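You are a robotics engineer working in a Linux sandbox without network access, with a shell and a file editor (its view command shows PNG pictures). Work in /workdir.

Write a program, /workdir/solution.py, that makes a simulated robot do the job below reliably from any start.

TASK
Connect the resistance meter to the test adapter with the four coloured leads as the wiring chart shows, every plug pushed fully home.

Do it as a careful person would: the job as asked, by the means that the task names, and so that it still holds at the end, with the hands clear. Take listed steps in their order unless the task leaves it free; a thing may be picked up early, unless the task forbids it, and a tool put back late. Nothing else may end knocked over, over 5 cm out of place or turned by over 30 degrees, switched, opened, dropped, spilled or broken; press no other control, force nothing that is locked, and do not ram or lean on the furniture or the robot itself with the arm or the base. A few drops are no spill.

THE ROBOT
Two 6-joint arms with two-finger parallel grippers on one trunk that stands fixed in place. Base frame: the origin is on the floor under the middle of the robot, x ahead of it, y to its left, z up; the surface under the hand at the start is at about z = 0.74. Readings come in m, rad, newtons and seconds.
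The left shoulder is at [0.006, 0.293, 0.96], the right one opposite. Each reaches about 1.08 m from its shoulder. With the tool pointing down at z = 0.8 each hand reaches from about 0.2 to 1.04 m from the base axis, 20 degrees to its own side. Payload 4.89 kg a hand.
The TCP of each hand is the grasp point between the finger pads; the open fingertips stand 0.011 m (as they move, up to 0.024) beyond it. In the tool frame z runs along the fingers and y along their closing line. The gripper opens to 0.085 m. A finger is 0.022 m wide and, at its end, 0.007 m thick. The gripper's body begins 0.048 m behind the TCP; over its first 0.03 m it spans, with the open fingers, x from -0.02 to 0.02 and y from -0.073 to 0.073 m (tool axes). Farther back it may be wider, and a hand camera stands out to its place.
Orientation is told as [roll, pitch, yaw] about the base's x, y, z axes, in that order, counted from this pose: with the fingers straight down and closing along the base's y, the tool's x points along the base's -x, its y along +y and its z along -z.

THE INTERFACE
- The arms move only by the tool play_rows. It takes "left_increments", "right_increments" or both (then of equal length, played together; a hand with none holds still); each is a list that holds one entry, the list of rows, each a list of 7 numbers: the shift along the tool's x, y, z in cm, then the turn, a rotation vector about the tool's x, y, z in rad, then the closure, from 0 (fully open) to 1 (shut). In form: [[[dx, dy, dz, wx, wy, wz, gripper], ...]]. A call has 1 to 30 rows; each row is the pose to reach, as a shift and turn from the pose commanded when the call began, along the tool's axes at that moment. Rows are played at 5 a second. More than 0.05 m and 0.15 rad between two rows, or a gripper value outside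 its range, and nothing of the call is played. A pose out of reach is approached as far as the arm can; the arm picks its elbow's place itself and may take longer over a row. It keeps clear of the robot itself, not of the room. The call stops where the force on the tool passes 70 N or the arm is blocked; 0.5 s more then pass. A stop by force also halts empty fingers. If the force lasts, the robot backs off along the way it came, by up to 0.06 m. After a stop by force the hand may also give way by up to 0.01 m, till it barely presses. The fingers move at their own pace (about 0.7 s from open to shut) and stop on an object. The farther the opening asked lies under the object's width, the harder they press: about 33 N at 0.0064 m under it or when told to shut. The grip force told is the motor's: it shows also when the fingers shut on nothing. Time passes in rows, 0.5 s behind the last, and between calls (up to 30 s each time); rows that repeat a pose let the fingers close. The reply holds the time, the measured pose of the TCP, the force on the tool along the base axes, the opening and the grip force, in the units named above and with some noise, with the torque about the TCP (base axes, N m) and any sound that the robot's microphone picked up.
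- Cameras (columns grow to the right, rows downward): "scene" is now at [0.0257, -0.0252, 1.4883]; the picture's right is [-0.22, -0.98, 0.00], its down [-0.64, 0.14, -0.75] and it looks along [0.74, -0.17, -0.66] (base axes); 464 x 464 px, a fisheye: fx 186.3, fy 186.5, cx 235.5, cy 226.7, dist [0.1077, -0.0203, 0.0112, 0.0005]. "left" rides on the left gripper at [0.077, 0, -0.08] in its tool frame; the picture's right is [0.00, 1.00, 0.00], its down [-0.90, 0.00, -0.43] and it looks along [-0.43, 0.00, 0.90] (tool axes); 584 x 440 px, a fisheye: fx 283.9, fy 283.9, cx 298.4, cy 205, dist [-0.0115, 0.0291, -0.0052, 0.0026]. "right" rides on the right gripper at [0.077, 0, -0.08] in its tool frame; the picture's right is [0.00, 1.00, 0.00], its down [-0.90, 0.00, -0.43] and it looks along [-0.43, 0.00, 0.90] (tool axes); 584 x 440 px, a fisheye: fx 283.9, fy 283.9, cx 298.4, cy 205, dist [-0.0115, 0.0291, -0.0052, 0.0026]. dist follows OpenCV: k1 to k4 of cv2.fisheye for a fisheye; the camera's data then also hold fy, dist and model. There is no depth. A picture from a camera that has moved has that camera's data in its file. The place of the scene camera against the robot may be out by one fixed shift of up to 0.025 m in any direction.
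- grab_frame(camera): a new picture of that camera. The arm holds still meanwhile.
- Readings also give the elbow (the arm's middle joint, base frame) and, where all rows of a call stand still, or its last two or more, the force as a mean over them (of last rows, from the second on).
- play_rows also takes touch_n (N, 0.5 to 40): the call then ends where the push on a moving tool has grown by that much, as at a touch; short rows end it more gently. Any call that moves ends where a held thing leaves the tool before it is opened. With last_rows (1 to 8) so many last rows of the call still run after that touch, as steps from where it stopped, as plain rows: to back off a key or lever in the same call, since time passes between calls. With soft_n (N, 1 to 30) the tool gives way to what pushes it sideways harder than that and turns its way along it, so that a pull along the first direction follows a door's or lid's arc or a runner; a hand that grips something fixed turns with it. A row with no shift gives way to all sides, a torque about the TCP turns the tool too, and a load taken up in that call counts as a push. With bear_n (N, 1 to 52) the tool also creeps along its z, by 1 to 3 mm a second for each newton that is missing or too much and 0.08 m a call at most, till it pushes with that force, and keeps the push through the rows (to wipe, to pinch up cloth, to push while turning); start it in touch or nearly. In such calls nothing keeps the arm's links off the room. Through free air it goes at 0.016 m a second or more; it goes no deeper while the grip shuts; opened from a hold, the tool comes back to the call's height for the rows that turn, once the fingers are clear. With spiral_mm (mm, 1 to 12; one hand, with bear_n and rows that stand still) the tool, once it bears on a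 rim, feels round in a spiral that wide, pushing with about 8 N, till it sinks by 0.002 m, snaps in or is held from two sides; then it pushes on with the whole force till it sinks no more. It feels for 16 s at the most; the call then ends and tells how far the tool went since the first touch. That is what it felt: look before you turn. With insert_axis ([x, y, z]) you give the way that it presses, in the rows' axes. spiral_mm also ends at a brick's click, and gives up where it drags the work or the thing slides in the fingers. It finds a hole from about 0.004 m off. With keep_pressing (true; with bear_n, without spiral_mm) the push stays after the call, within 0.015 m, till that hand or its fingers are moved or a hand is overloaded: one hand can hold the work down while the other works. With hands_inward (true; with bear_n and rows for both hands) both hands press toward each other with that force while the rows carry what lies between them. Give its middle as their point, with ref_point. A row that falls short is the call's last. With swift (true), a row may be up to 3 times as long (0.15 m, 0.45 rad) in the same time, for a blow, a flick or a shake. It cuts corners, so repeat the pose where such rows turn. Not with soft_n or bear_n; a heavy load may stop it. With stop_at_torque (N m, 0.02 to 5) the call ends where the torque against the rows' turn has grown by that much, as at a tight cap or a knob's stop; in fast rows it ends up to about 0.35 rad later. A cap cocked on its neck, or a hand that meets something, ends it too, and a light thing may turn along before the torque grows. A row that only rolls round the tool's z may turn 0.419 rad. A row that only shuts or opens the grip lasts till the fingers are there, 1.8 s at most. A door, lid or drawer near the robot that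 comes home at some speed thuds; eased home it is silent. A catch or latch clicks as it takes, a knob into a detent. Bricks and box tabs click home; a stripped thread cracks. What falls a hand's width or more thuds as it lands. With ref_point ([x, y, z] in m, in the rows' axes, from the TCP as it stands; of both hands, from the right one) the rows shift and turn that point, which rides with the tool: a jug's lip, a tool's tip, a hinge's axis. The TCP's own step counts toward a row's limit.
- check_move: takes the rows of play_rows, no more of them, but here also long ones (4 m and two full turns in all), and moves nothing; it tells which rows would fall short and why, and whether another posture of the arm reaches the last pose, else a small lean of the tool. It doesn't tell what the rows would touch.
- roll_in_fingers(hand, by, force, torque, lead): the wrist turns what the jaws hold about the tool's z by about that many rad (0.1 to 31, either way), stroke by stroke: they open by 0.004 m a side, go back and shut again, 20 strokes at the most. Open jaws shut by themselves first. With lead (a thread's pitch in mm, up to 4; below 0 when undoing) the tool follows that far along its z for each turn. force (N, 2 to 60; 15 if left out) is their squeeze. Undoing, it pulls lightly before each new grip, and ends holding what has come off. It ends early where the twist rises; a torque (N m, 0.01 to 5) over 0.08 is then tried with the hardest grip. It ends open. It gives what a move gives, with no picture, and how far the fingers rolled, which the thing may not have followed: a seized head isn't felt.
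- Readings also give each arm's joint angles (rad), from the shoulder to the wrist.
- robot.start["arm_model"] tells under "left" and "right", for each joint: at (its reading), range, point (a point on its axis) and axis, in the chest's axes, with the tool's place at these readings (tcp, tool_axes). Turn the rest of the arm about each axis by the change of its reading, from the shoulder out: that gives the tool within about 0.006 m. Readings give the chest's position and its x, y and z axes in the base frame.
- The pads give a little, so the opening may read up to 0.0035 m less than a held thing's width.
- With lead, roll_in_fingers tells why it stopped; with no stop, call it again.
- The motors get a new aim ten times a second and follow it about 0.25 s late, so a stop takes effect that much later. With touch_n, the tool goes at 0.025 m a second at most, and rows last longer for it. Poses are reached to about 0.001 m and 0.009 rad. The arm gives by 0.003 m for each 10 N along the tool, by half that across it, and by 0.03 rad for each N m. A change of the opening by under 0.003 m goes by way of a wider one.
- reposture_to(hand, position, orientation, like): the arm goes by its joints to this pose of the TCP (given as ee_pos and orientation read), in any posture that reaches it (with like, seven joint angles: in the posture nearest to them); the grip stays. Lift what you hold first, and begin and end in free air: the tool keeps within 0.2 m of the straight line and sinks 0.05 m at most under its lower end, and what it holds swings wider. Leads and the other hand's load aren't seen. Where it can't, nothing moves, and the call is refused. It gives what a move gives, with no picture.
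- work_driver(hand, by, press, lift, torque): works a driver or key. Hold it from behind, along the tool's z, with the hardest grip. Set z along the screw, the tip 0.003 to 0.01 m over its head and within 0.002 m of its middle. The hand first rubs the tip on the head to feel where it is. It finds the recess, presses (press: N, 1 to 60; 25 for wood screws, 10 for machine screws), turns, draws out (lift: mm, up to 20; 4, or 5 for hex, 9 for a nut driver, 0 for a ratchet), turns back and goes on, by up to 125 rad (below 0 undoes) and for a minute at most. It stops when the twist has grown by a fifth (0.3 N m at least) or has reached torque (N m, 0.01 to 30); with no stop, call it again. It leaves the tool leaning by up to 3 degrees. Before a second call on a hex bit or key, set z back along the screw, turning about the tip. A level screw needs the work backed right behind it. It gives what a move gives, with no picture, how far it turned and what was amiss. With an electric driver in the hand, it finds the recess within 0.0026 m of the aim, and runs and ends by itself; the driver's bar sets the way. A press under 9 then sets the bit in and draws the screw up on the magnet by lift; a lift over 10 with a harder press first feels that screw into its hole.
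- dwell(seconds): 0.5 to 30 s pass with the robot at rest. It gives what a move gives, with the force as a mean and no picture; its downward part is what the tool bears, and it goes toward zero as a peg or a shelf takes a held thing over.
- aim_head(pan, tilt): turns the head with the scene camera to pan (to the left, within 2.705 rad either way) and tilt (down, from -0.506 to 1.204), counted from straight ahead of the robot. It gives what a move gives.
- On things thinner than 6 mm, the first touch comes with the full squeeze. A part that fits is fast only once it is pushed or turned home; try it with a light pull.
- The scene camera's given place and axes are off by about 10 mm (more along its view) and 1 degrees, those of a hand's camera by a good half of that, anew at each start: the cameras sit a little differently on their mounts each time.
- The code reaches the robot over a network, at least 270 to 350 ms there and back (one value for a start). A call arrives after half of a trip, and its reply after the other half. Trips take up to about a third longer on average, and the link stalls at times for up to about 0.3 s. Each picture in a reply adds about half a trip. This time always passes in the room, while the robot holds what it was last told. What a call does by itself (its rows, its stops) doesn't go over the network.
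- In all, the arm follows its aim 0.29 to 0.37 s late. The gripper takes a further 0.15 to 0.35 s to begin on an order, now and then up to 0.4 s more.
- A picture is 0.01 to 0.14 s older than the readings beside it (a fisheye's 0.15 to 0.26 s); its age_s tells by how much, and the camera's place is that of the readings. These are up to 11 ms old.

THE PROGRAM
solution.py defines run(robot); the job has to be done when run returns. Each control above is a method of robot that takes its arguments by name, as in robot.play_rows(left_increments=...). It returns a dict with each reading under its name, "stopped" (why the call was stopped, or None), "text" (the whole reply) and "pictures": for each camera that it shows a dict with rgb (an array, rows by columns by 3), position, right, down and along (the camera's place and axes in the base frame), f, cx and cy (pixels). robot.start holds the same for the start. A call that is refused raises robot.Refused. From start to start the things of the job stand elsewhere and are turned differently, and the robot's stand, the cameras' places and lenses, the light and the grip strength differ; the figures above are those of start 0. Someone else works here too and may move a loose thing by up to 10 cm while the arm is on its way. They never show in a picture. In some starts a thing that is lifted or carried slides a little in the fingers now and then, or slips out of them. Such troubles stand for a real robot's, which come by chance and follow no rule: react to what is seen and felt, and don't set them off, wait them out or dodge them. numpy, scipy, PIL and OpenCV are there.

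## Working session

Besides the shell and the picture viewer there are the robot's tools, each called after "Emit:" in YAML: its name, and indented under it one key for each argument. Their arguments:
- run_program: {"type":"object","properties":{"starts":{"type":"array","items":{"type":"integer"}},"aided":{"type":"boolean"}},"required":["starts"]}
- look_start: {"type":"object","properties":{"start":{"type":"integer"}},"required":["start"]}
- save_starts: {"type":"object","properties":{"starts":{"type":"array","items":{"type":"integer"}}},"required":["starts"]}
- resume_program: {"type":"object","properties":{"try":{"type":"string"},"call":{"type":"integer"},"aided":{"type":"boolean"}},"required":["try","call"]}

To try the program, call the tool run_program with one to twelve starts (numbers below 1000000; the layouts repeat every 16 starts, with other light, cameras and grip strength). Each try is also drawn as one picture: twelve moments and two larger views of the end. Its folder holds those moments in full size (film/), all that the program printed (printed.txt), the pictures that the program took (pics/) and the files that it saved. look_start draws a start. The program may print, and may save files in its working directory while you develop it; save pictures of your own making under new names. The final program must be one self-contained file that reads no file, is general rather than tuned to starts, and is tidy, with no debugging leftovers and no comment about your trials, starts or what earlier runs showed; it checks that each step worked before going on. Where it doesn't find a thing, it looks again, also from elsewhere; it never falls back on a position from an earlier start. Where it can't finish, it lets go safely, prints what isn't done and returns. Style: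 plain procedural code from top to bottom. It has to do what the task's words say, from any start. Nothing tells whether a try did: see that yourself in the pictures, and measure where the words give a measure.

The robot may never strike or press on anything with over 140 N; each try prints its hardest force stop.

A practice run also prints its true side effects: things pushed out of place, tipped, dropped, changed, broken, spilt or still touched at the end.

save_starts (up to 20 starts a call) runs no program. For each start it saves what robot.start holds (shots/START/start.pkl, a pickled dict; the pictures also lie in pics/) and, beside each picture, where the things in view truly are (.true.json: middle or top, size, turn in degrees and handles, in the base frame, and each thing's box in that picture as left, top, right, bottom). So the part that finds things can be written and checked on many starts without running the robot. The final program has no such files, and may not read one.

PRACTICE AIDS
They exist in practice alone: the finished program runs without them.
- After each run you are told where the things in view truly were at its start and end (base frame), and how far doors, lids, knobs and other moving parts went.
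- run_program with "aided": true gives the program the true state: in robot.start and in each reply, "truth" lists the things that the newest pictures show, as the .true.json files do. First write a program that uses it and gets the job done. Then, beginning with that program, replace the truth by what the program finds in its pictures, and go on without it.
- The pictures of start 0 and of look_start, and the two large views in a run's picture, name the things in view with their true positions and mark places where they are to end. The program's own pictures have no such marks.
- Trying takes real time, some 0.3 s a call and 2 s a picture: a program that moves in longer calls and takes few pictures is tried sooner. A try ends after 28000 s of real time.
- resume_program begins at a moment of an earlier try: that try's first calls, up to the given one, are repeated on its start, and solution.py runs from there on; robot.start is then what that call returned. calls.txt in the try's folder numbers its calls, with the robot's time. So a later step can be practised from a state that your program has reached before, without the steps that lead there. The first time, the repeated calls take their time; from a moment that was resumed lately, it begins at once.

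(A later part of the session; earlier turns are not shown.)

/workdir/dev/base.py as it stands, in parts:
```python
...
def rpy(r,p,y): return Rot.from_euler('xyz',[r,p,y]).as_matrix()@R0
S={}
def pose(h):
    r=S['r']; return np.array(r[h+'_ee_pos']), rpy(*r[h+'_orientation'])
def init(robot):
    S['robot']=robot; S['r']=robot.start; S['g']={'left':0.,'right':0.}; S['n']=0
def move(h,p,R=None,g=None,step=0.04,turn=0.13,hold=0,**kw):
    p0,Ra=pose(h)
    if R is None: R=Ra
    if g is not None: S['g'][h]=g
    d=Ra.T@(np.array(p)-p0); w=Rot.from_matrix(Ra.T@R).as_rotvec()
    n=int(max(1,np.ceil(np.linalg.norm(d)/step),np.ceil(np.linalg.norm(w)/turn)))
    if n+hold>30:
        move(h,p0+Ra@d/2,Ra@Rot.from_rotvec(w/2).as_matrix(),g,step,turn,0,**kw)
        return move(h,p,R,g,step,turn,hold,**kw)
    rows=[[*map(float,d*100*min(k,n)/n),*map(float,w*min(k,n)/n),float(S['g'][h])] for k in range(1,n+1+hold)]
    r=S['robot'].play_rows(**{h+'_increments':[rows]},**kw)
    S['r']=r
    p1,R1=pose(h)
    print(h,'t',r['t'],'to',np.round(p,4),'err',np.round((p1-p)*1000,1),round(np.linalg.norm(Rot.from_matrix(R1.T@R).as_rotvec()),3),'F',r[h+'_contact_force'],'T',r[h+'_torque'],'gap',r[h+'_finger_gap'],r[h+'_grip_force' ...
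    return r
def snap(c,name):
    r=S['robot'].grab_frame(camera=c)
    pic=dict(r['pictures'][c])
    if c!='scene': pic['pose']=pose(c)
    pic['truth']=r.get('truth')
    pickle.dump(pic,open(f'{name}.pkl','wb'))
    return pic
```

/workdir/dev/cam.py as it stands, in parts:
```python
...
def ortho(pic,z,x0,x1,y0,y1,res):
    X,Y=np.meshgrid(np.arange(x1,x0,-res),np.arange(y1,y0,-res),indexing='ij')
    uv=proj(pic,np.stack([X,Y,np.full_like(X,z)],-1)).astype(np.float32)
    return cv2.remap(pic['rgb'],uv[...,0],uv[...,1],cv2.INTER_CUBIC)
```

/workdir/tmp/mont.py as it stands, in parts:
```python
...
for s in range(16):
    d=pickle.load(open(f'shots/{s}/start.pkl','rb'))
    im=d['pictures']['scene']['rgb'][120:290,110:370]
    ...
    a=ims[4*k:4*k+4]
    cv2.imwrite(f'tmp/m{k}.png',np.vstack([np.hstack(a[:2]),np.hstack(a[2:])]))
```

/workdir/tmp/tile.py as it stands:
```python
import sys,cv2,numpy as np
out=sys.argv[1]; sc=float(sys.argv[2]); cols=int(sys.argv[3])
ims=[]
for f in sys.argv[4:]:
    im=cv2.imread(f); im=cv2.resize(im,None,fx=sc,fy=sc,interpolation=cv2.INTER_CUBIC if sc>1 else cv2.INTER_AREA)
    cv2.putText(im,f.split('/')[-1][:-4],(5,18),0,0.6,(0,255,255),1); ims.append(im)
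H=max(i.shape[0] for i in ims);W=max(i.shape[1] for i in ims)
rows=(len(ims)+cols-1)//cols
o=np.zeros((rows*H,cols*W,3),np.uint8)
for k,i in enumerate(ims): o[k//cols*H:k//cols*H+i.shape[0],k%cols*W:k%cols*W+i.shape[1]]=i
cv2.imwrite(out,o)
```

View /workdir/tmp/a.png

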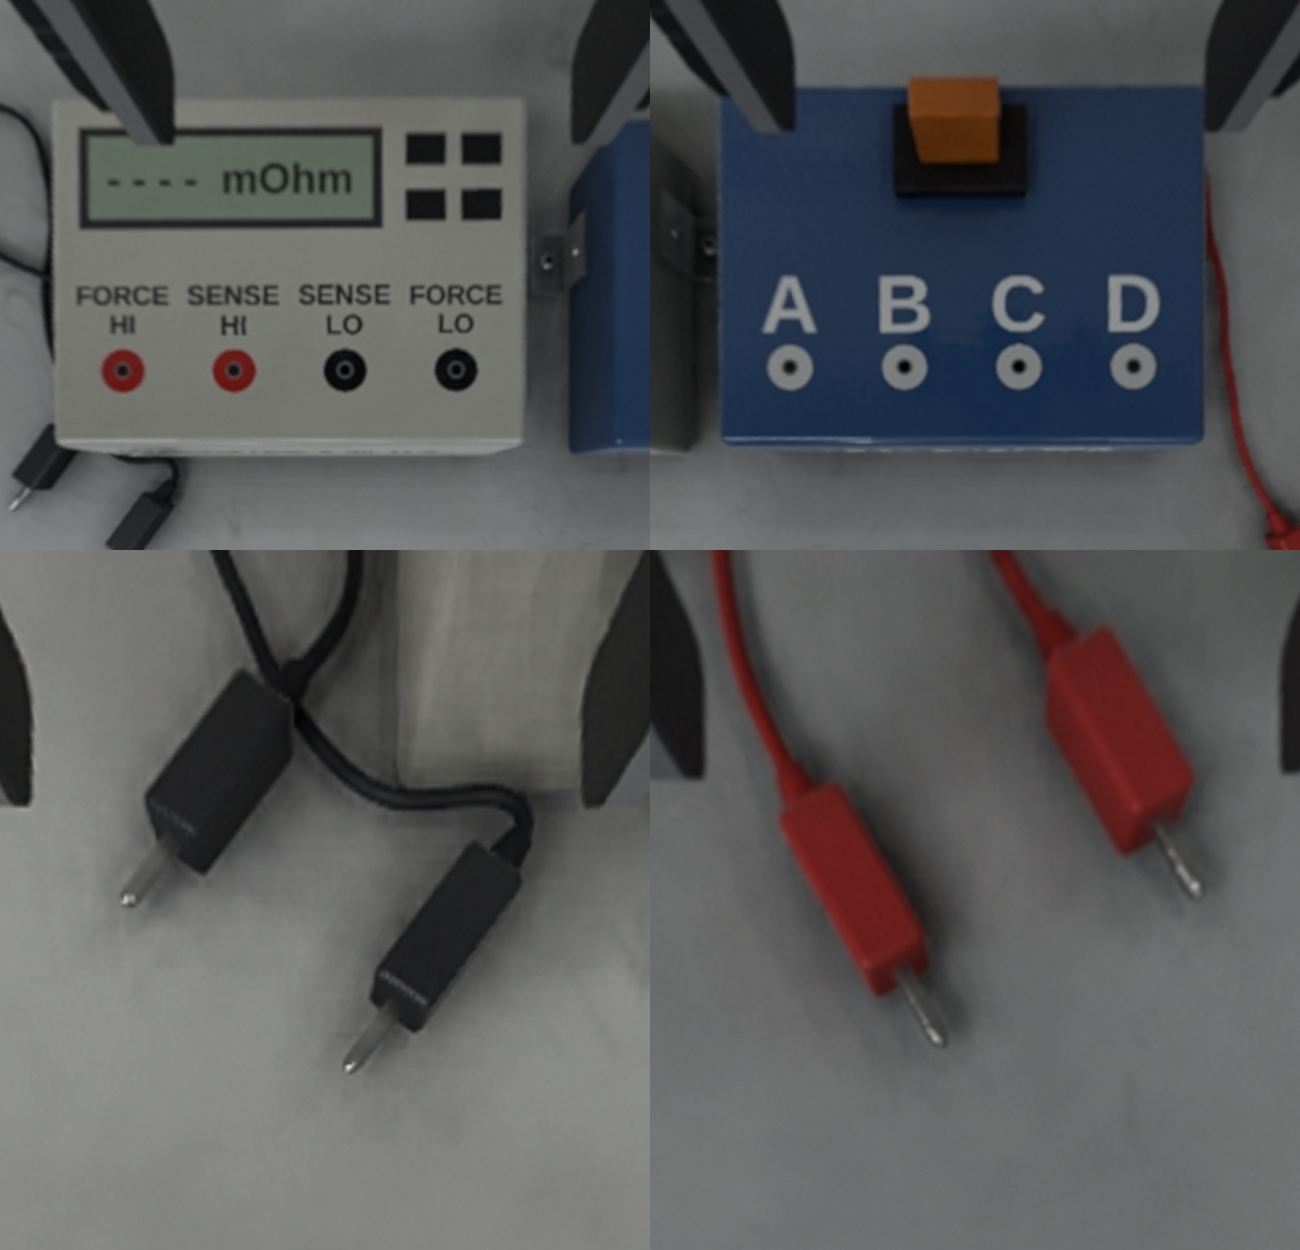

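```bash
cd /workdir; cat > dev/e2.py <<'E'
def grasp_frame(a,theta):
    n=np.array([0,0,1.]); z=np.sin(theta)*a-np.cos(theta)*n; x=np.cos(theta)*a+np.sin(theta)*n
    return np.c_[x,np.cross(z,x),z]
def run(robot):
    init(robot)
    print(robot.start['truth'])
    th=np.radians(45)
    move('left',[0.62,0.0,0.98],rpy(0,-0.5,-0.9),hold=1)
    for c,sock in (([0.72,-0.504,0.747],[0.812,-0.367,0.79]),([0.749,-0.554,0.747],[0.810,-0.05,0.80])):
        r=robot.grab_frame(camera='right')
        if sock[1]>-0.1:
            move('right',[0.7,-0.5,0.95],rpy(0,0,0),hold=1)
            r=robot.grab_frame(camera='right')
            print(r.get('truth'))
            break
        ang=np.radians(-150); a=np.array([np.cos(ang),np.sin(ang),0])
        R=grasp_frame(a,th)
        face=np.array(c)+0.0125*a
        tcp=face-0.029*a; tcp[2]=0.74+0.0248+0.002
        move('right',tcp+[0,0,0.08],R,g=0.55,hold=1); snap('right','b0')
        move('right',tcp+[0,0,0.01],R,hold=1)
        move('right',tcp,R,hold=1); snap('right','b1')
        move('right',tcp,R,g=1,hold=3); snap('right','b2')
        p,Ra=pose('right'); tip=Ra.T@(face+0.018*a-p); print('tip',tip)
        move('right',tcp+[0,0,0.1],R,hold=1); snap('right','b3')
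        Ri=rpy(0,-(np.pi/2-th),0)
        s=np.array(sock)
        move('right',s+[-0.05,-0.05,0.06]-Ri@tip,Ri,hold=1); snap('right','b4'); snap('left','b4l')
        move('right',s+[0,0,0.006]-Ri@tip,Ri,hold=2); snap('right','b5'); snap('left','b5l')
        r=robot.play_rows(right_increments=[[[0,0,0,0,0,0,1.]]*3],bear_n=20,spiral_mm=5,insert_axis=list(Ri.T@[0,0,-1.])); S['r']=r
        print(r['text']); p,Ra=pose('right'); print('tip at',p+Ra@tip)
        pic=snap('right','b6'); print(pic['truth']); snap('left','b6l')
        move('right',p,Ra,g=0.65,hold=2); snap('right','b7')
        move('right',p-Ra[:,2]*0.06,Ra,hold=1); pic=snap('right','b8'); print(pic['truth']);snap('left','b8l')
E
cat dev/base.py dev/e2.py > solution.py
```

```text
(no output)
```

Emit:
run_program:
  starts: [0]
  aided: true

```text
start 0: the program ran to its end; ended at 44 s after 28 calls; force stops 0; side effects: none; picture: runs/004_start0/film.png
truly, at the start (base frame, m): red lead middle [0.876, -0.497, 0.742]; red plug middle [0.72, -0.504, 0.747], turned -60.0 degrees; red plug middle [0.749, -0.554, 0.747], turned -60.0 degrees; yellow lead middle [0.97, 0.261, 0.743]; yellow plug middle [0.819, 0.271, 0.747], turned -83.0 degrees; yellow plug middle [0.826, 0.213, 0.747], turned -83.0 degrees; green lead middle [0.927, -0.669, 0.743]; green plug middle [0.786, -0.615, 0.747], turned -100.0 degrees; green plug middle [0.776, -0.672, 0.747], turned -100.0 degrees; black lead middle [0.867, 0.025, 0.743]; black plug middle [0.771, 0.02, 0.747], turned -127.0 degrees; black plug middle [0.737, -0.027, 0.747], turned -127.0 degrees
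truly, at the end (base frame, m): red lead middle [0.886, -0.447, 0.78]; red plug middle [0.805, -0.367, 0.799], turned -91.0 degrees; red plug middle [0.746, -0.555, 0.747], turned -47.0 degrees; yellow lead middle [0.97, 0.261, 0.743]; yellow plug middle [0.819, 0.271, 0.747], turned -83.0 degrees; yellow plug middle [0.826, 0.213, 0.747], turned -83.0 degrees; green lead middle [0.927, -0.669, 0.743]; green plug middle [0.786, -0.615, 0.747], turned -100.0 degrees; green plug middle [0.776, -0.672, 0.747], turned -100.0 degrees; black lead middle [0.867, 0.025, 0.743]; black plug middle [0.771, 0.02, 0.747], turned -127.0 degrees; black plug middle [0.737, -0.027, 0.747], turned -127.0 degrees
44, 0.747], [0.763, -0.046, 0.747], [0.957, 0.045, 0.742]], 'top_z': 0.747}, {'name': 'black plug', 'centre': [0.771, 0.02, 0.747], 'size': [0.014, 0.014, 0.061], 'yaw': -127.0, 'tilt': 90, 'foot_top_z': [0.74, 0.754]}, {'name': 'black plug', 'centre': [0.737, -0.027, 0.747], 'size': [0.014, 0.014, 0.061], 'yaw': -127.0, 'tilt': 90, 'foot_top_z': [0.74, 0.754]}, {'name': 'wiring chart', 'centre': [1.119, -0.169, 0.945], 'size': [0.42, 0.15, 0.411], 'yaw': -89.0, 'tilt': 0, 'foot_top_z': [0.74, 1.151]}]
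right t 43.6 to [ 0.7  -0.5   0.95] err [ 0.7  0.8 -0.9] 0.004 F [0.2, 0.3, 1.1] T [0.02, 0.0, 0.01] gap 0.0299 0.1 None []
[{'name': 'red lead', 'centre': [0.886, -0.447, 0.78], 'corners': [[0.804, -0.367, 0.827], [0.767, -0.535, 0.747], [0.954, -0.487, 0.742], [0.967, -0.42, 0.77]], 'top_z': 0.855}, {'name': 'red plug', 'centre': [0.805, -0.367, 0.799], 'size': [0.014, 0.014, 0.061], 'yaw': -91.0, 'tilt': 1, 'foot_top_z': [0.768, 0.829]}, {'name': 'red plug', 'centre': [0.746, -0.555, 0.747], 'size': [0.014, 0.014, 0.061], 'yaw': -47.0, 'tilt': 90, 'foot_top_z': [0.74, 0.754]}, {'name': 'yellow lead', 'centre': [0.97, 0.261, 0.743], 'corners': [[1.057, 0.302, 0.742], [0.847, 0.274, 0.747], [0.854, 0.217, 0.747], [1.059, 0.242, 0.742]], 'top_z': 0.747}, {'name': 'yellow plug', 'centre': [0.819, 0.271, 0.747], 'size': [0.014, 0.014, 0.061], 'yaw': -83.0, 'tilt': 90, 'foot_top_z': [0.74, 0.754]}, {'name': 'yellow plug', 'centre': [0.826, 0.213, 0.747], 'size': [0.014, 0.014, 0.061], 'yaw': -83.0, 'tilt': 90, 'foot_top_z': [0.74, 0.754]}, {'name': 'green lead', 'centre': [0.927, -0.669, 0.743], 'corners': [[0.814, -0.62, 0.747], [0.804, -0.677, 0.747], [1.017, -0.712, 0.742], [1.023, -0.661, 0.742]], 'top_z': 0.747}, {'name': 'green plug', 'centre': [0.786, -0.615, 0.747], 'size': [0.014, 0.014, 0.061], 'yaw': -100.0, 'tilt': 90, 'foot_top_z': [0.74, 0.754]}, {'name': 'green plug', 'centre': [0.776, -0.672, 0.747], 'size': [0.014, 0.014, 0.061], 'yaw': -100.0, 'tilt': 90, 'foot_top_z': [0.74, 0.754]}, {'name': 'black lead', 'centre': [0.867, 0.025, 0.743], 'corners': [[0.943, 0.088, 0.742], [0.76, -0.044, 0.747], [0.763, -0.046, 0.747], [0.957, 0.045, 0.742]], 'top_z': 0.747}, {'name': 'black plug', 'centre': [0.771, 0.02, 0.747], 'size': [0.014, 0.014, 0.061], 'yaw': -127.0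, 'tilt': 90, 'foot_top_z': [0.74, 0.754]}, {'name': 'black plug', 'centre': [0.737, -0.027, 0.747], 'size': [0.014, 0.014, 0.061], 'yaw': -127.0, 'tilt': 90, 'foot_top_z': [0.74, 0.754]}]
```

```bash
cd /workdir; R=runs/004_start0; cut -c1-400 $R/printed.txt; ls $R/pics | grep png | tr '\n' ' '; f=($(ls $R/pics/*.png | tail -n +5)); python3 tmp/tile.py tmp/a.png 1 3 ${f[@]:0:14}
```

```text
[{'name': 'red lead', 'centre': [0.876, -0.497, 0.742], 'corners': [[0.96, -0.465, 0.742], [0.745, -0.49, 0.747], [0.774, -0.54, 0.747], [0.97, -0.528, 0.742]], 'top_z': 0.747}, {'name': 'red plug', 'centre': [0.72, -0.504, 0.747], 'size': [0.014, 0.014, 0.061], 'yaw': -60.0, 'tilt': 90, 'foot_top_z': [0.74, 0.754]}, {'name': 'red plug', 'centre': [0.749, -0.554, 0.747], 'size': [0.014, 0.014, 0.0
left t 2.6 to [0.62 0.   0.98] err [-0.3  0.5 -1.6] 0.004 F [0.2, -0.8, 0.5] T [0.01, 0.01, 0.01] gap 0.0852 0.0 None []
right t 5.9 to [ 0.7343 -0.4958  0.8468] err [ 0.7 -0.4 -0.5] 0.003 F [-0.4, -0.8, -0.6] T [-0.03, 0.0, -0.04] gap 0.0381 0.1 None []
right t 7.9 to [ 0.7343 -0.4958  0.7768] err [ 0.6 -0.5 -1.8] 0.003 F [0.3, -0.1, 0.4] T [0.0, 0.01, -0.02] gap 0.0381 0.0 None []
right t 9.2 to [ 0.7343 -0.4958  0.7668] err [0.2 0.6 1.2] 0.002 F [0.0, 1.3, 0.7] T [-0.02, -0.01, 0.04] gap 0.0381 0.2 None []
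right t 11.4 to [ 0.7343 -0.4958  0.7668] err [-1.   0.2  0.3] 0.01 F [-0.5, 0.5, 0.8] T [0.03, -0.02, 0.01] gap 0.0139 33.4 None []
tip [ 0.0187547  -0.00111184  0.04682181]
right t 13.7 to [ 0.7343 -0.4958  0.8668] err [-0.3 -0.1  0.6] 0.003 F [-0.6, 0.7, -0.8] T [-0.03, 0.02, 0.03] gap 0.0139 32.7 None []
right t 17.9 to [ 0.7422 -0.4159  0.8964] err [0.7 0.1 1.6] 0.007 F [-0.9, -0.3, 0.7] T [-0.02, 0.01, 0.0] gap 0.0139 32.7 None []
right t 20.8 to [ 0.7922 -0.3659  0.8424] err [-0.2 -0.4 -0.4] 0.006 F [0.8, 0.7, -0.2] T [-0.02, -0.03, -0.03] gap 0.0139 32.6 None []
t: 34.3
left_ee_pos: [0.6197, 0.0007, 0.9785]
left_orientation: [0.0, -0.504, -0.902]
left_contact_force: [0.1, 0.3, 0.1]
left_mean force: [0.02, 0.01, -0.08]
left_torque: [0.0, -0.01, 0.0]
left_finger_gap: 0.0852
left_grip_force: 0.0
left_joint angles: [0.363, 0.361, 0.0, 1.775, 2.578, 1.321, -0.483]
left_elbow: [0.1983, 0.3618, 1.3588]
right_ee_pos: [0.7842, -0.3665, 0.8134]
right_orientation: [-0.005, -0.819, -0.021]
right_contact_force: [-0.5, 0.2, 2.7]
right_mean force: [-0.56, -0.15, 7.26]
right_torque: [0.0, 0.03, 0.02]
right_finger_gap: 0.0139
right_grip_force: 32.7
right_joint angles: [-0.14, 0.784, 0.0, 1.922, 3.52, 1.489, -0.08]
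right_elbow: [0.3572, -0.4546, 1.2594]
right joints allow a turn about the tool's z of: [3.142, -2.967]
the right tool went since the first touch: [-0.0078, -0.0001, -0.0173]
chest position: [-0.0001, -0.0002, 0.9603]
chest axes: [[1.0, 0.0, 0.0], [0.0, 1.0, 0.0], [0.0, 0.0, 1.0]]
head pan, tilt: [-0.222, 0.717]
heard: snap
stopped in row 3 (right hand): it sank and bears again, or is held from two sides; the commanded pose is now the measured one
tip at [ 0.80555558 -0.36829477  0.76772753]
[{'name': 'red lead', 'centre': [0.886, -0.447, 0.78], 'corners': [[0.804, -0.367, 0.827], [0.767, -0.535, 0.747], [0.954, -0.487, 0.742], [0.967, -0.42, 0.77]], 'top_z': 0.855}, {'name': 'red plug', 'centre': [0.805, -0.367, 0.799], 'size': [0.014, 0.014, 0.061], 'yaw': -91.0, 'tilt': 1, 'foot_top_z': [0.768, 0.829]}, {'name': 'red plug', 'centre': [0.746, -0.555, 0.747], 'size': [0.014, 0.014, 0
right t 37.6 to [ 0.7842 -0.3665  0.8134] err [ 0.8 -0.2 -0.2] 0.0 F [0.6, 1.3, 0.5] T [0.01, -0.01, 0.03] gap 0.0297 0.1 None []
right t 39.6 to [ 0.7404 -0.3653  0.8544] err [-0.4 -0.3  1.6] 0.0 F [-0.8, 0.2, 0.2] T [0.0, 0.0, -0.01] gap 0.0299 0.1 None []
[{'name': 'red lead', 'centre': [0.886, -0.447, 0.78], 'corners': [[0.804, -0.367, 0.827], [0.767, -0.535, 0.747], [0.954, -0.487, 0.742], [0.967, -0.42, 0.77]], 'top_z': 0.855}, {'name': 'red plug', 'centre': [0.805, -0.367, 0.799], 'size': [0.014, 0.014, 0.061], 'yaw': -91.0, 'tilt': 1, 'foot_top_z': [0.768, 0.829]}, {'name': 'red plug', 'centre': [0.746, -0.555, 0.747], 'size': [0.014, 0.014, 0
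right t 43.6 to [ 0.7  -0.5   0.95] err [ 0.7  0.8 -0.9] 0.004 F [0.2, 0.3, 1.1] T [0.02, 0.0, 0.01] gap 0.0299 0.1 None []
[{'name': 'red lead', 'centre': [0.886, -0.447, 0.78], 'corners': [[0.804, -0.367, 0.827], [0.767, -0.535, 0.747], [0.954, -0.487, 0.742], [0.967, -0.42, 0.77]], 'top_z': 0.855}, {'name': 'red plug', 'centre': [0.805, -0.367, 0.799], 'size': [0.014, 0.014, 0.061], 'yaw': -91.0, 'tilt': 1, 'foot_top_z': [0.768, 0.829]}, {'name': 'red plug', 'centre': [0.746, -0.555, 0.747], 'size': [0.014, 0.014, 0
000_left.png 000_right.png 000_scene.png 002_right.png 005_right.png 008_right.png 011_right.png 013_right.png 016_right.png 017_left.png 019_right.png 020_left.png 023_right.png 024_left.png 026_right.png 029_right.png 030_left.png 031_right.png 033_right.png 
```

View /workdir/tmp/a.png

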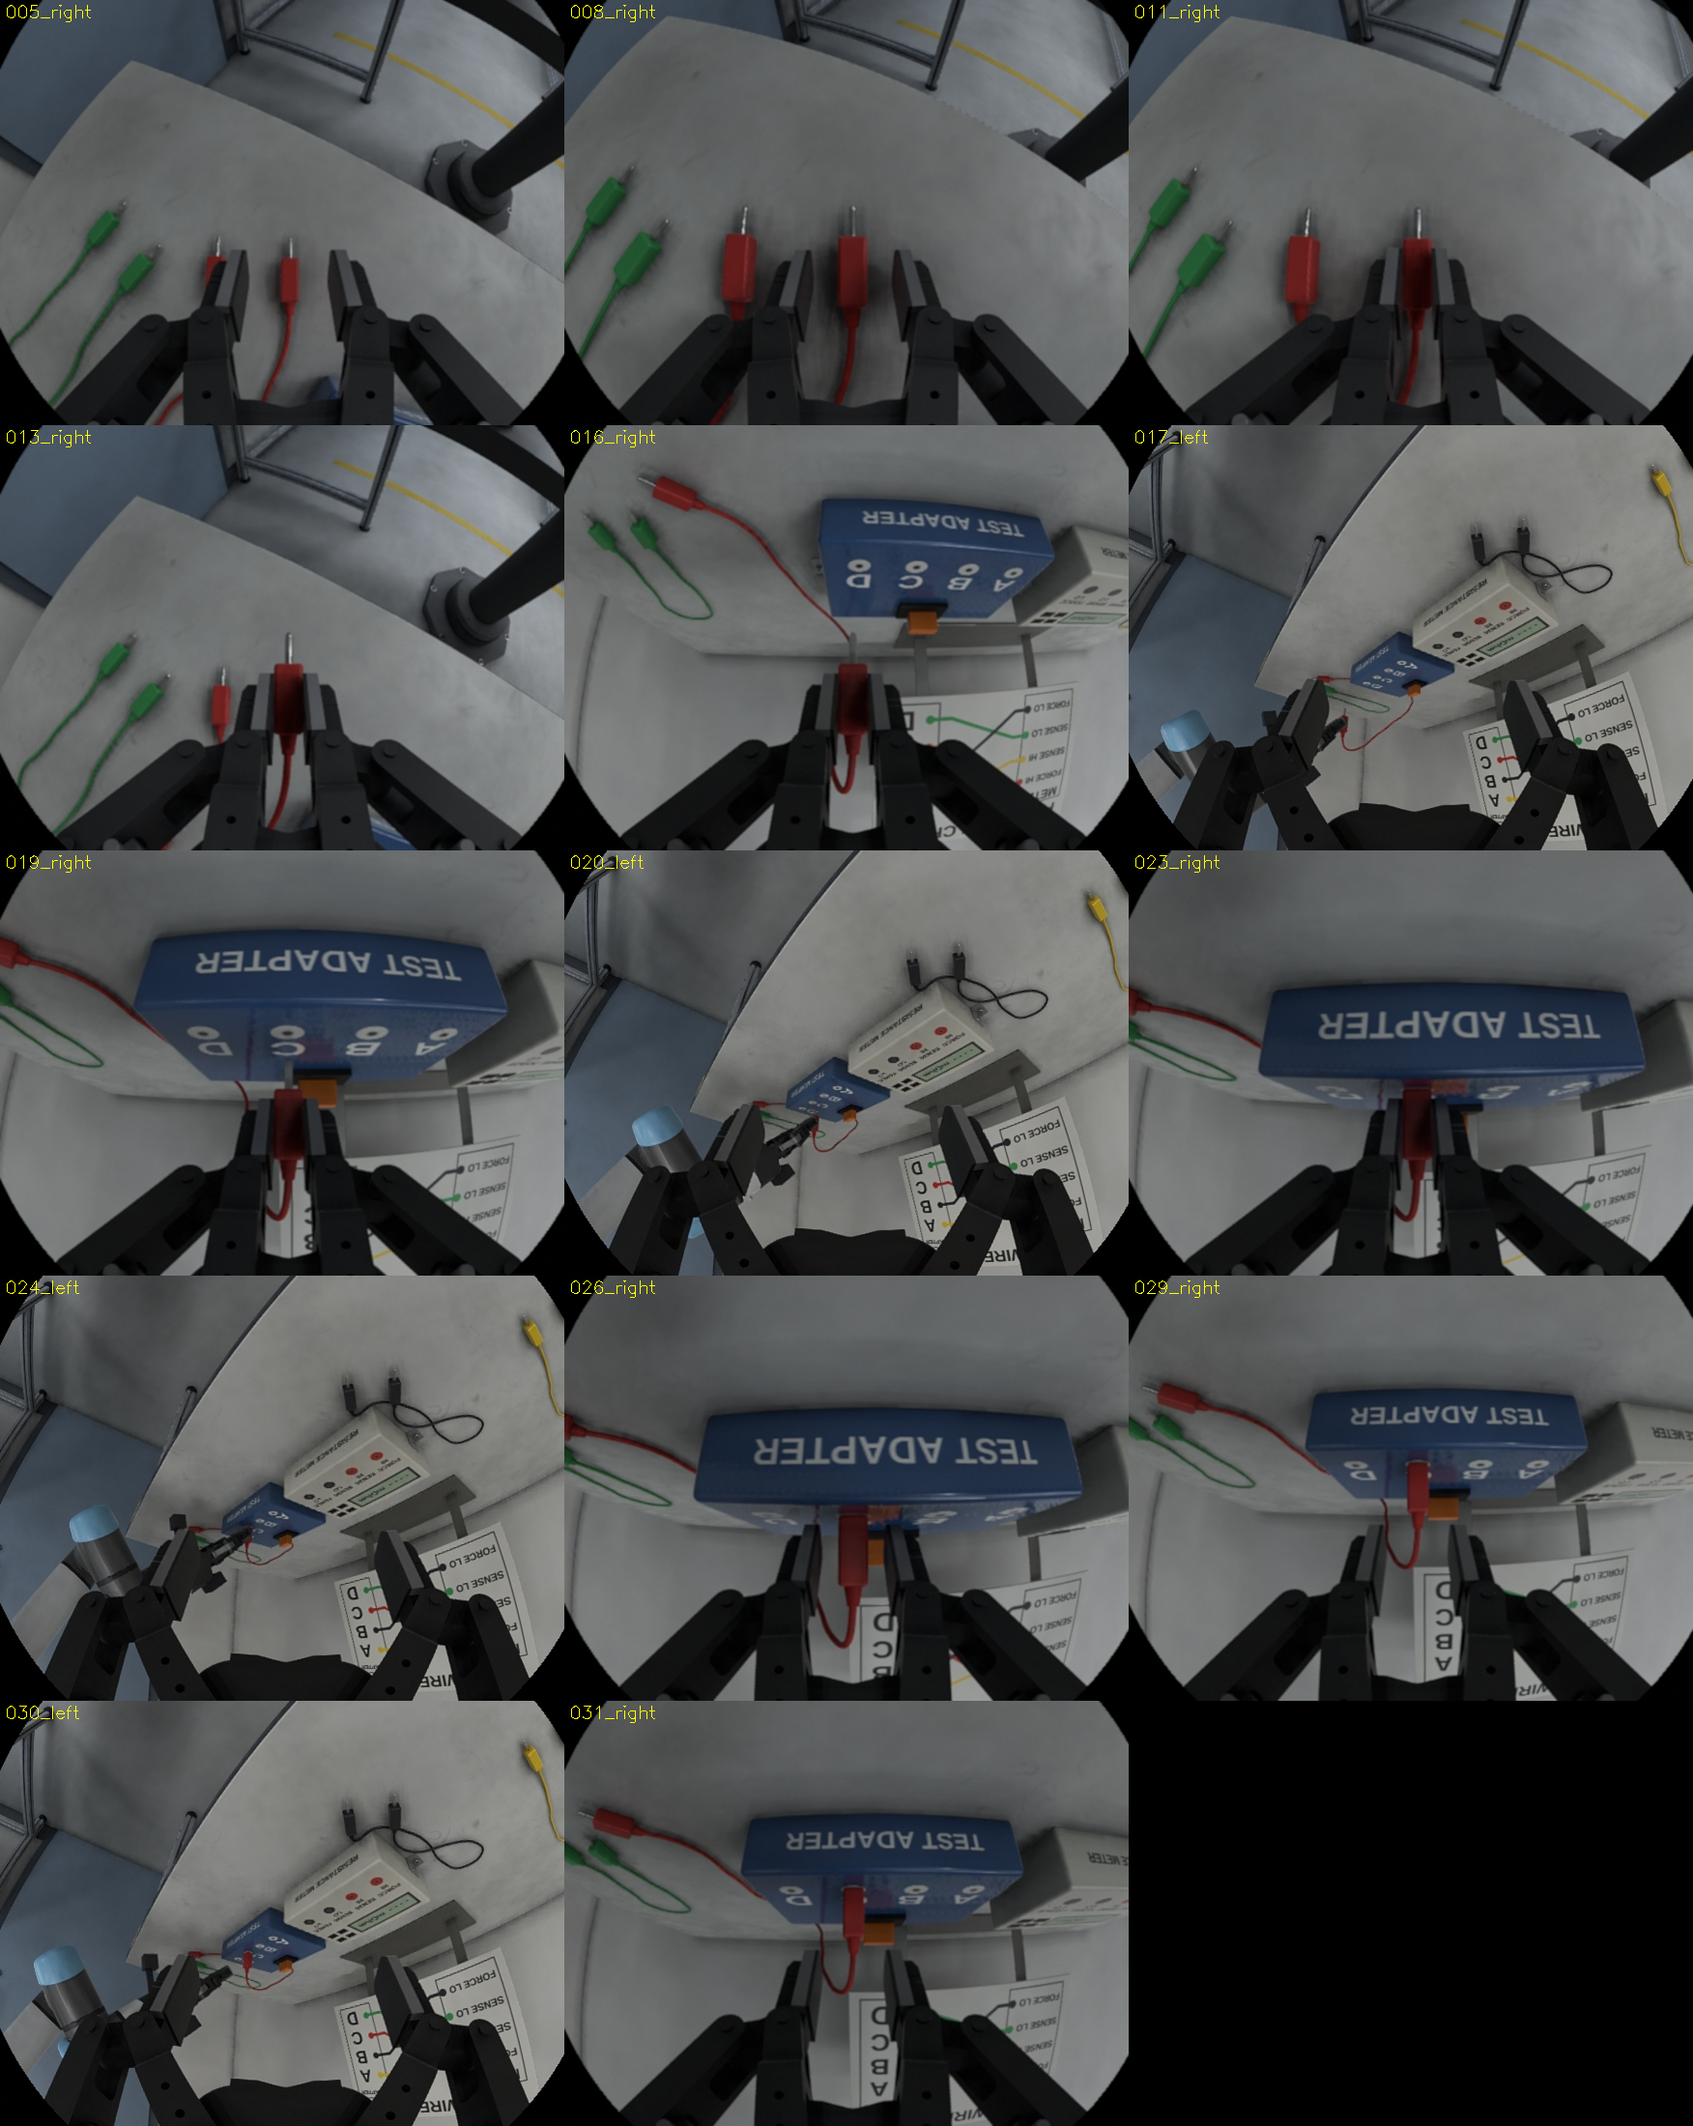

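```bash
cd /workdir; cat > tmp/t2.py <<'E'
import sys; sys.path.insert(0,'dev')
from cam import *
ims=[]
for s in range(16):
    d=pickle.load(open(f'shots/{s}/start.pkl','rb'))
    l=ortho(d['pictures']['left'],0.745,0.5,1.12,-0.2,0.45,0.0018)
    r=ortho(d['pictures']['right'],0.745,0.5,1.12,-0.92,-0.2,0.0018)
    im=np.hstack([l,r])[:,:,::-1].copy()
    for x in (0.6,0.7,0.8,0.9,1.0): cv2.line(im,(0,int((1.12-x)/0.0018)),(12,int((1.12-x)/0.0018)),(0,255,255),1)
    cv2.putText(im,str(s),(15,30),0,1,(0,0,255),2); ims.append(im)
for k in range(2):
    a=ims[8*k:8*k+8]
    cv2.imwrite(f'tmp/m{k}.png',np.vstack([np.hstack(a[i:i+2]) for i in range(0,8,2)]))
E
python3 tmp/t2.py
```

```text
(no output)
```

View /workdir/tmp/m0.png

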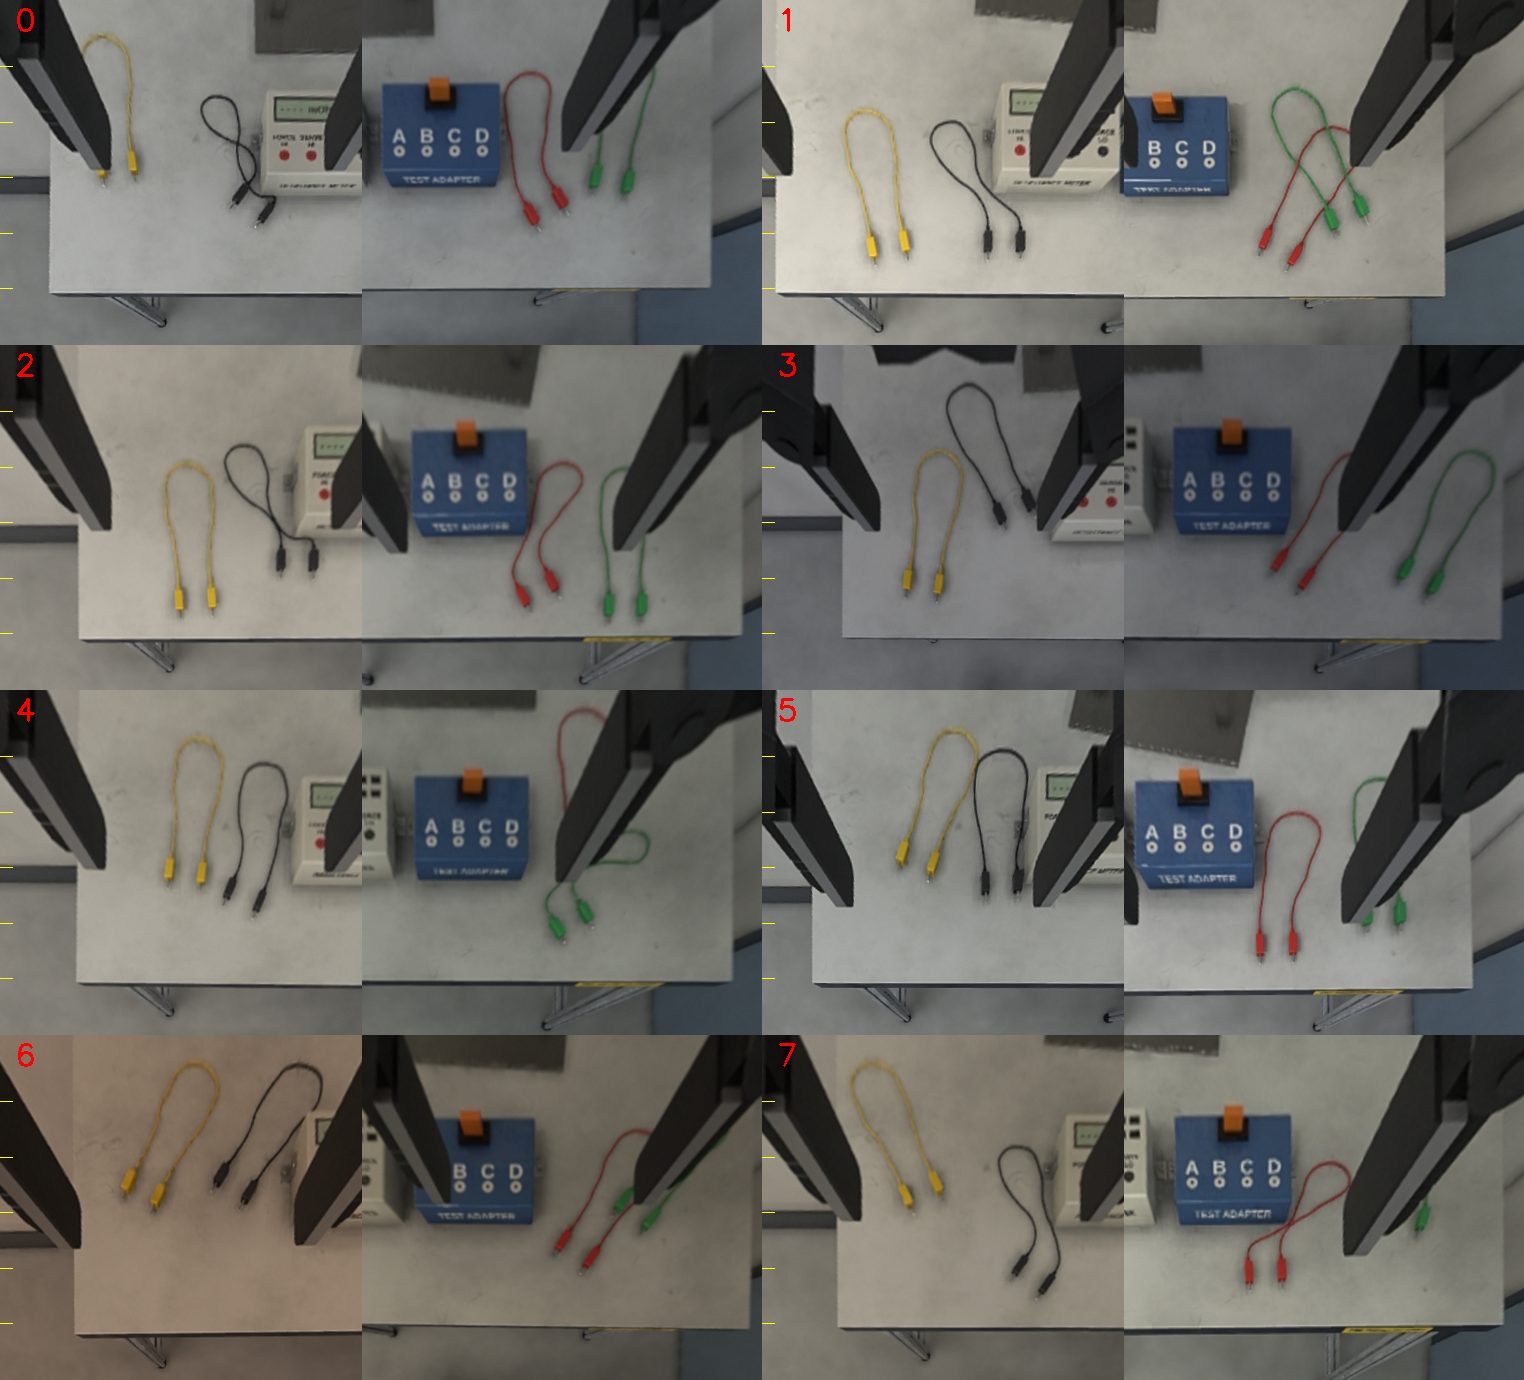

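View /workdir/tmp/m1.png

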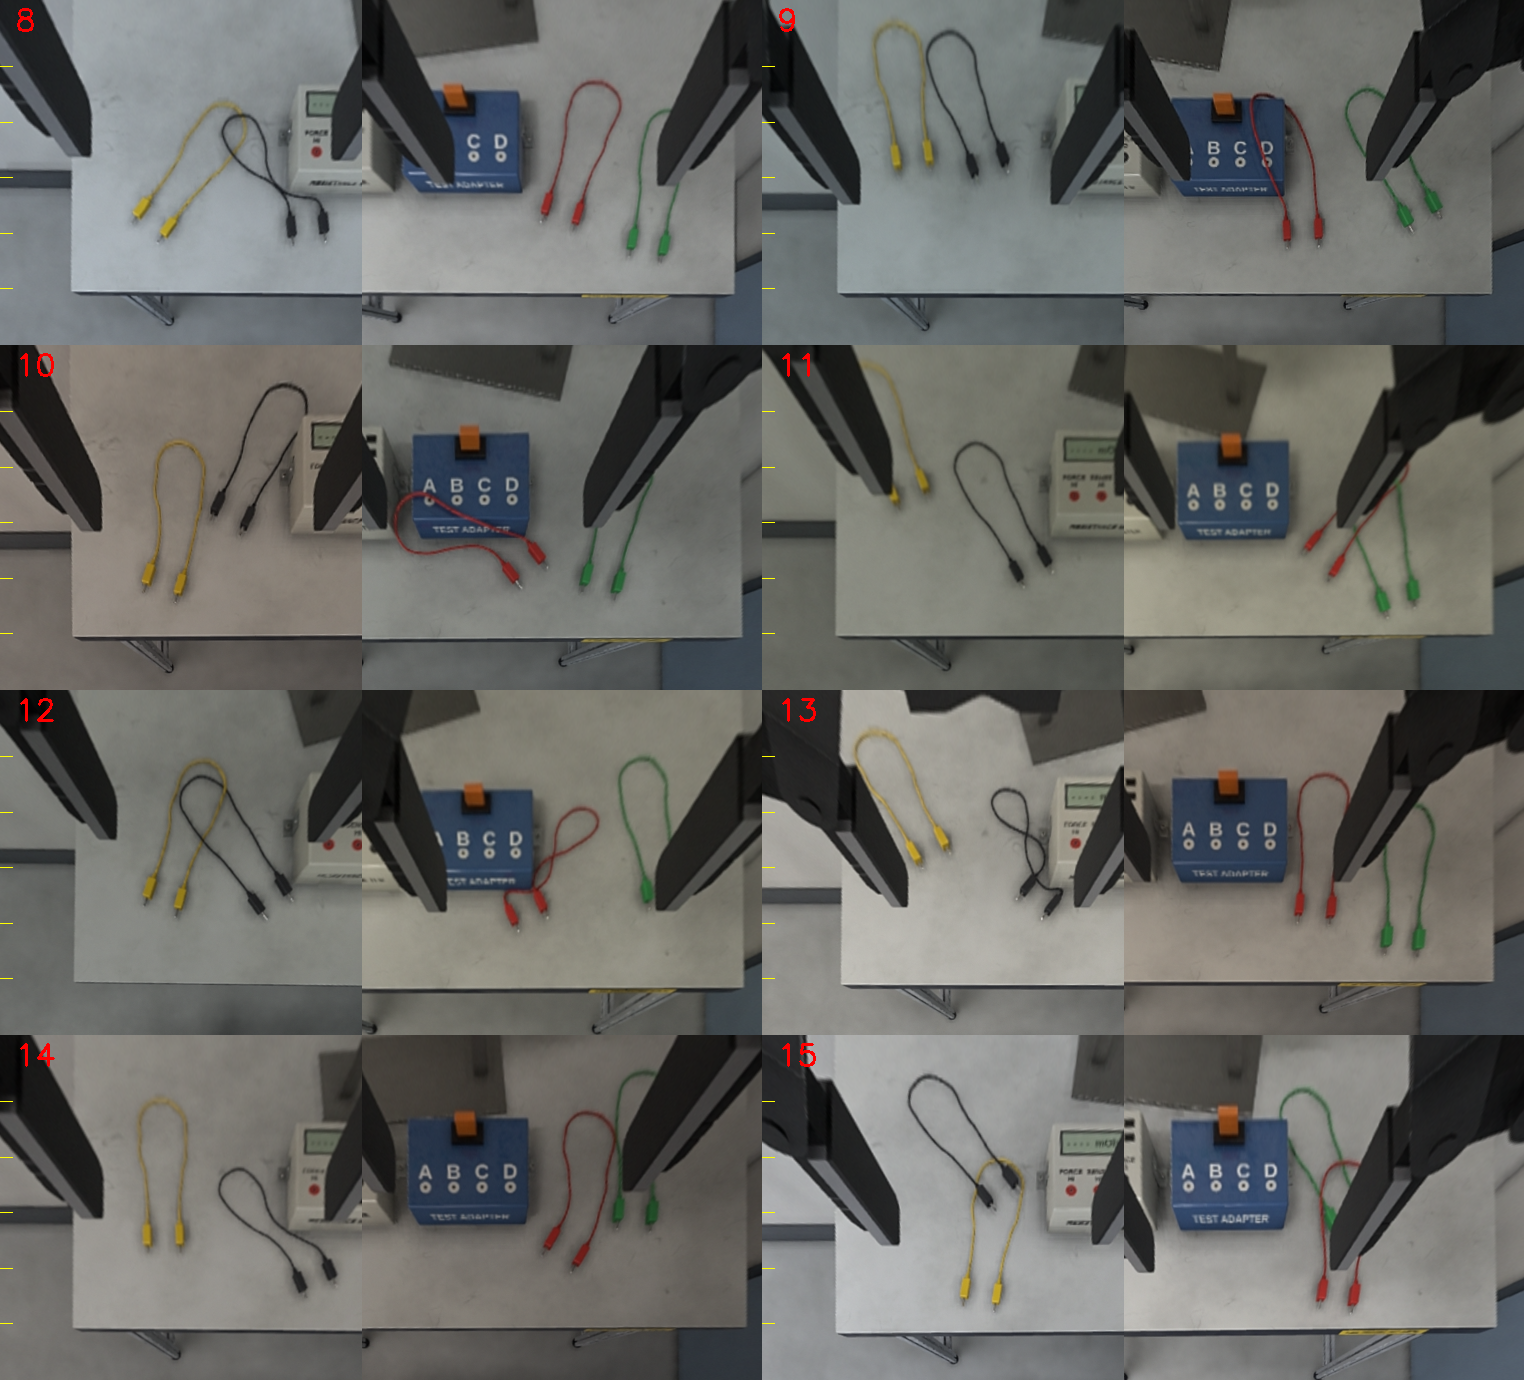

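```bash
cd /workdir; cat > dev/e3.py <<'E'
CAM=np.array([0.077,0,-0.08])
def lookpose(t,R,d,tilt=0.27):
    ray=np.array([-np.sin(tilt),0,np.cos(tilt)])
    return np.array(t)-R@(d*ray+CAM)
def run(robot):
    init(robot)
    move('left',[0.72,0.16,1.03],rpy(0,0,0),step=0.048,hold=1); snap('left','sl')
    move('right',[0.72,-0.6,1.03],rpy(0,0,0),step=0.048,hold=1); snap('right','sr')
    move('left',[0.62,0.3,1.03],rpy(0,0,0),step=0.048)
    move('right',[0.72,-0.25,1.03],rpy(0,0,0),step=0.048,hold=1); snap('right','sm')
    A=[0.81,-0.34,0.79]; M=[0.81,-0.12,0.8]; C=[0.81,-0.23,0.79]
    for k,(t,o,d) in enumerate([(A,(0,0,-0.8),0.21),(A,(0,-0.6,0),0.2),(M,(0,-0.6,0.5),0.2),(M,(0,0,0.9),0.21),(C,(0.4,-0.1,0),0.25),(C,(-0.4,-0.1,0),0.25)]):
        R=rpy(*o); move('right',lookpose(t,R,d),R,step=0.048,hold=1); snap('right',f'c{k}')
    move('right',[0.75,-0.2,1.0],rpy(0,-1.2,0),step=0.048,hold=1); snap('right','ch')
    move('right',[0.6,-0.5,1.0],rpy(0,0,0),step=0.048)
    M=[0.81,-0.10,0.8]
    for k,(o,d) in enumerate([((0,-0.25,0.3),0.23),((0,-0.7,-0.4),0.23),((0,-0.2,-1.0),0.23)]):
        R=rpy(*o); move('left',lookpose(M,R,d),R,step=0.048,hold=1); snap('left',f'l{k}')
E
cat dev/base.py dev/e3.py > solution.py
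```

```text
(no output)
```

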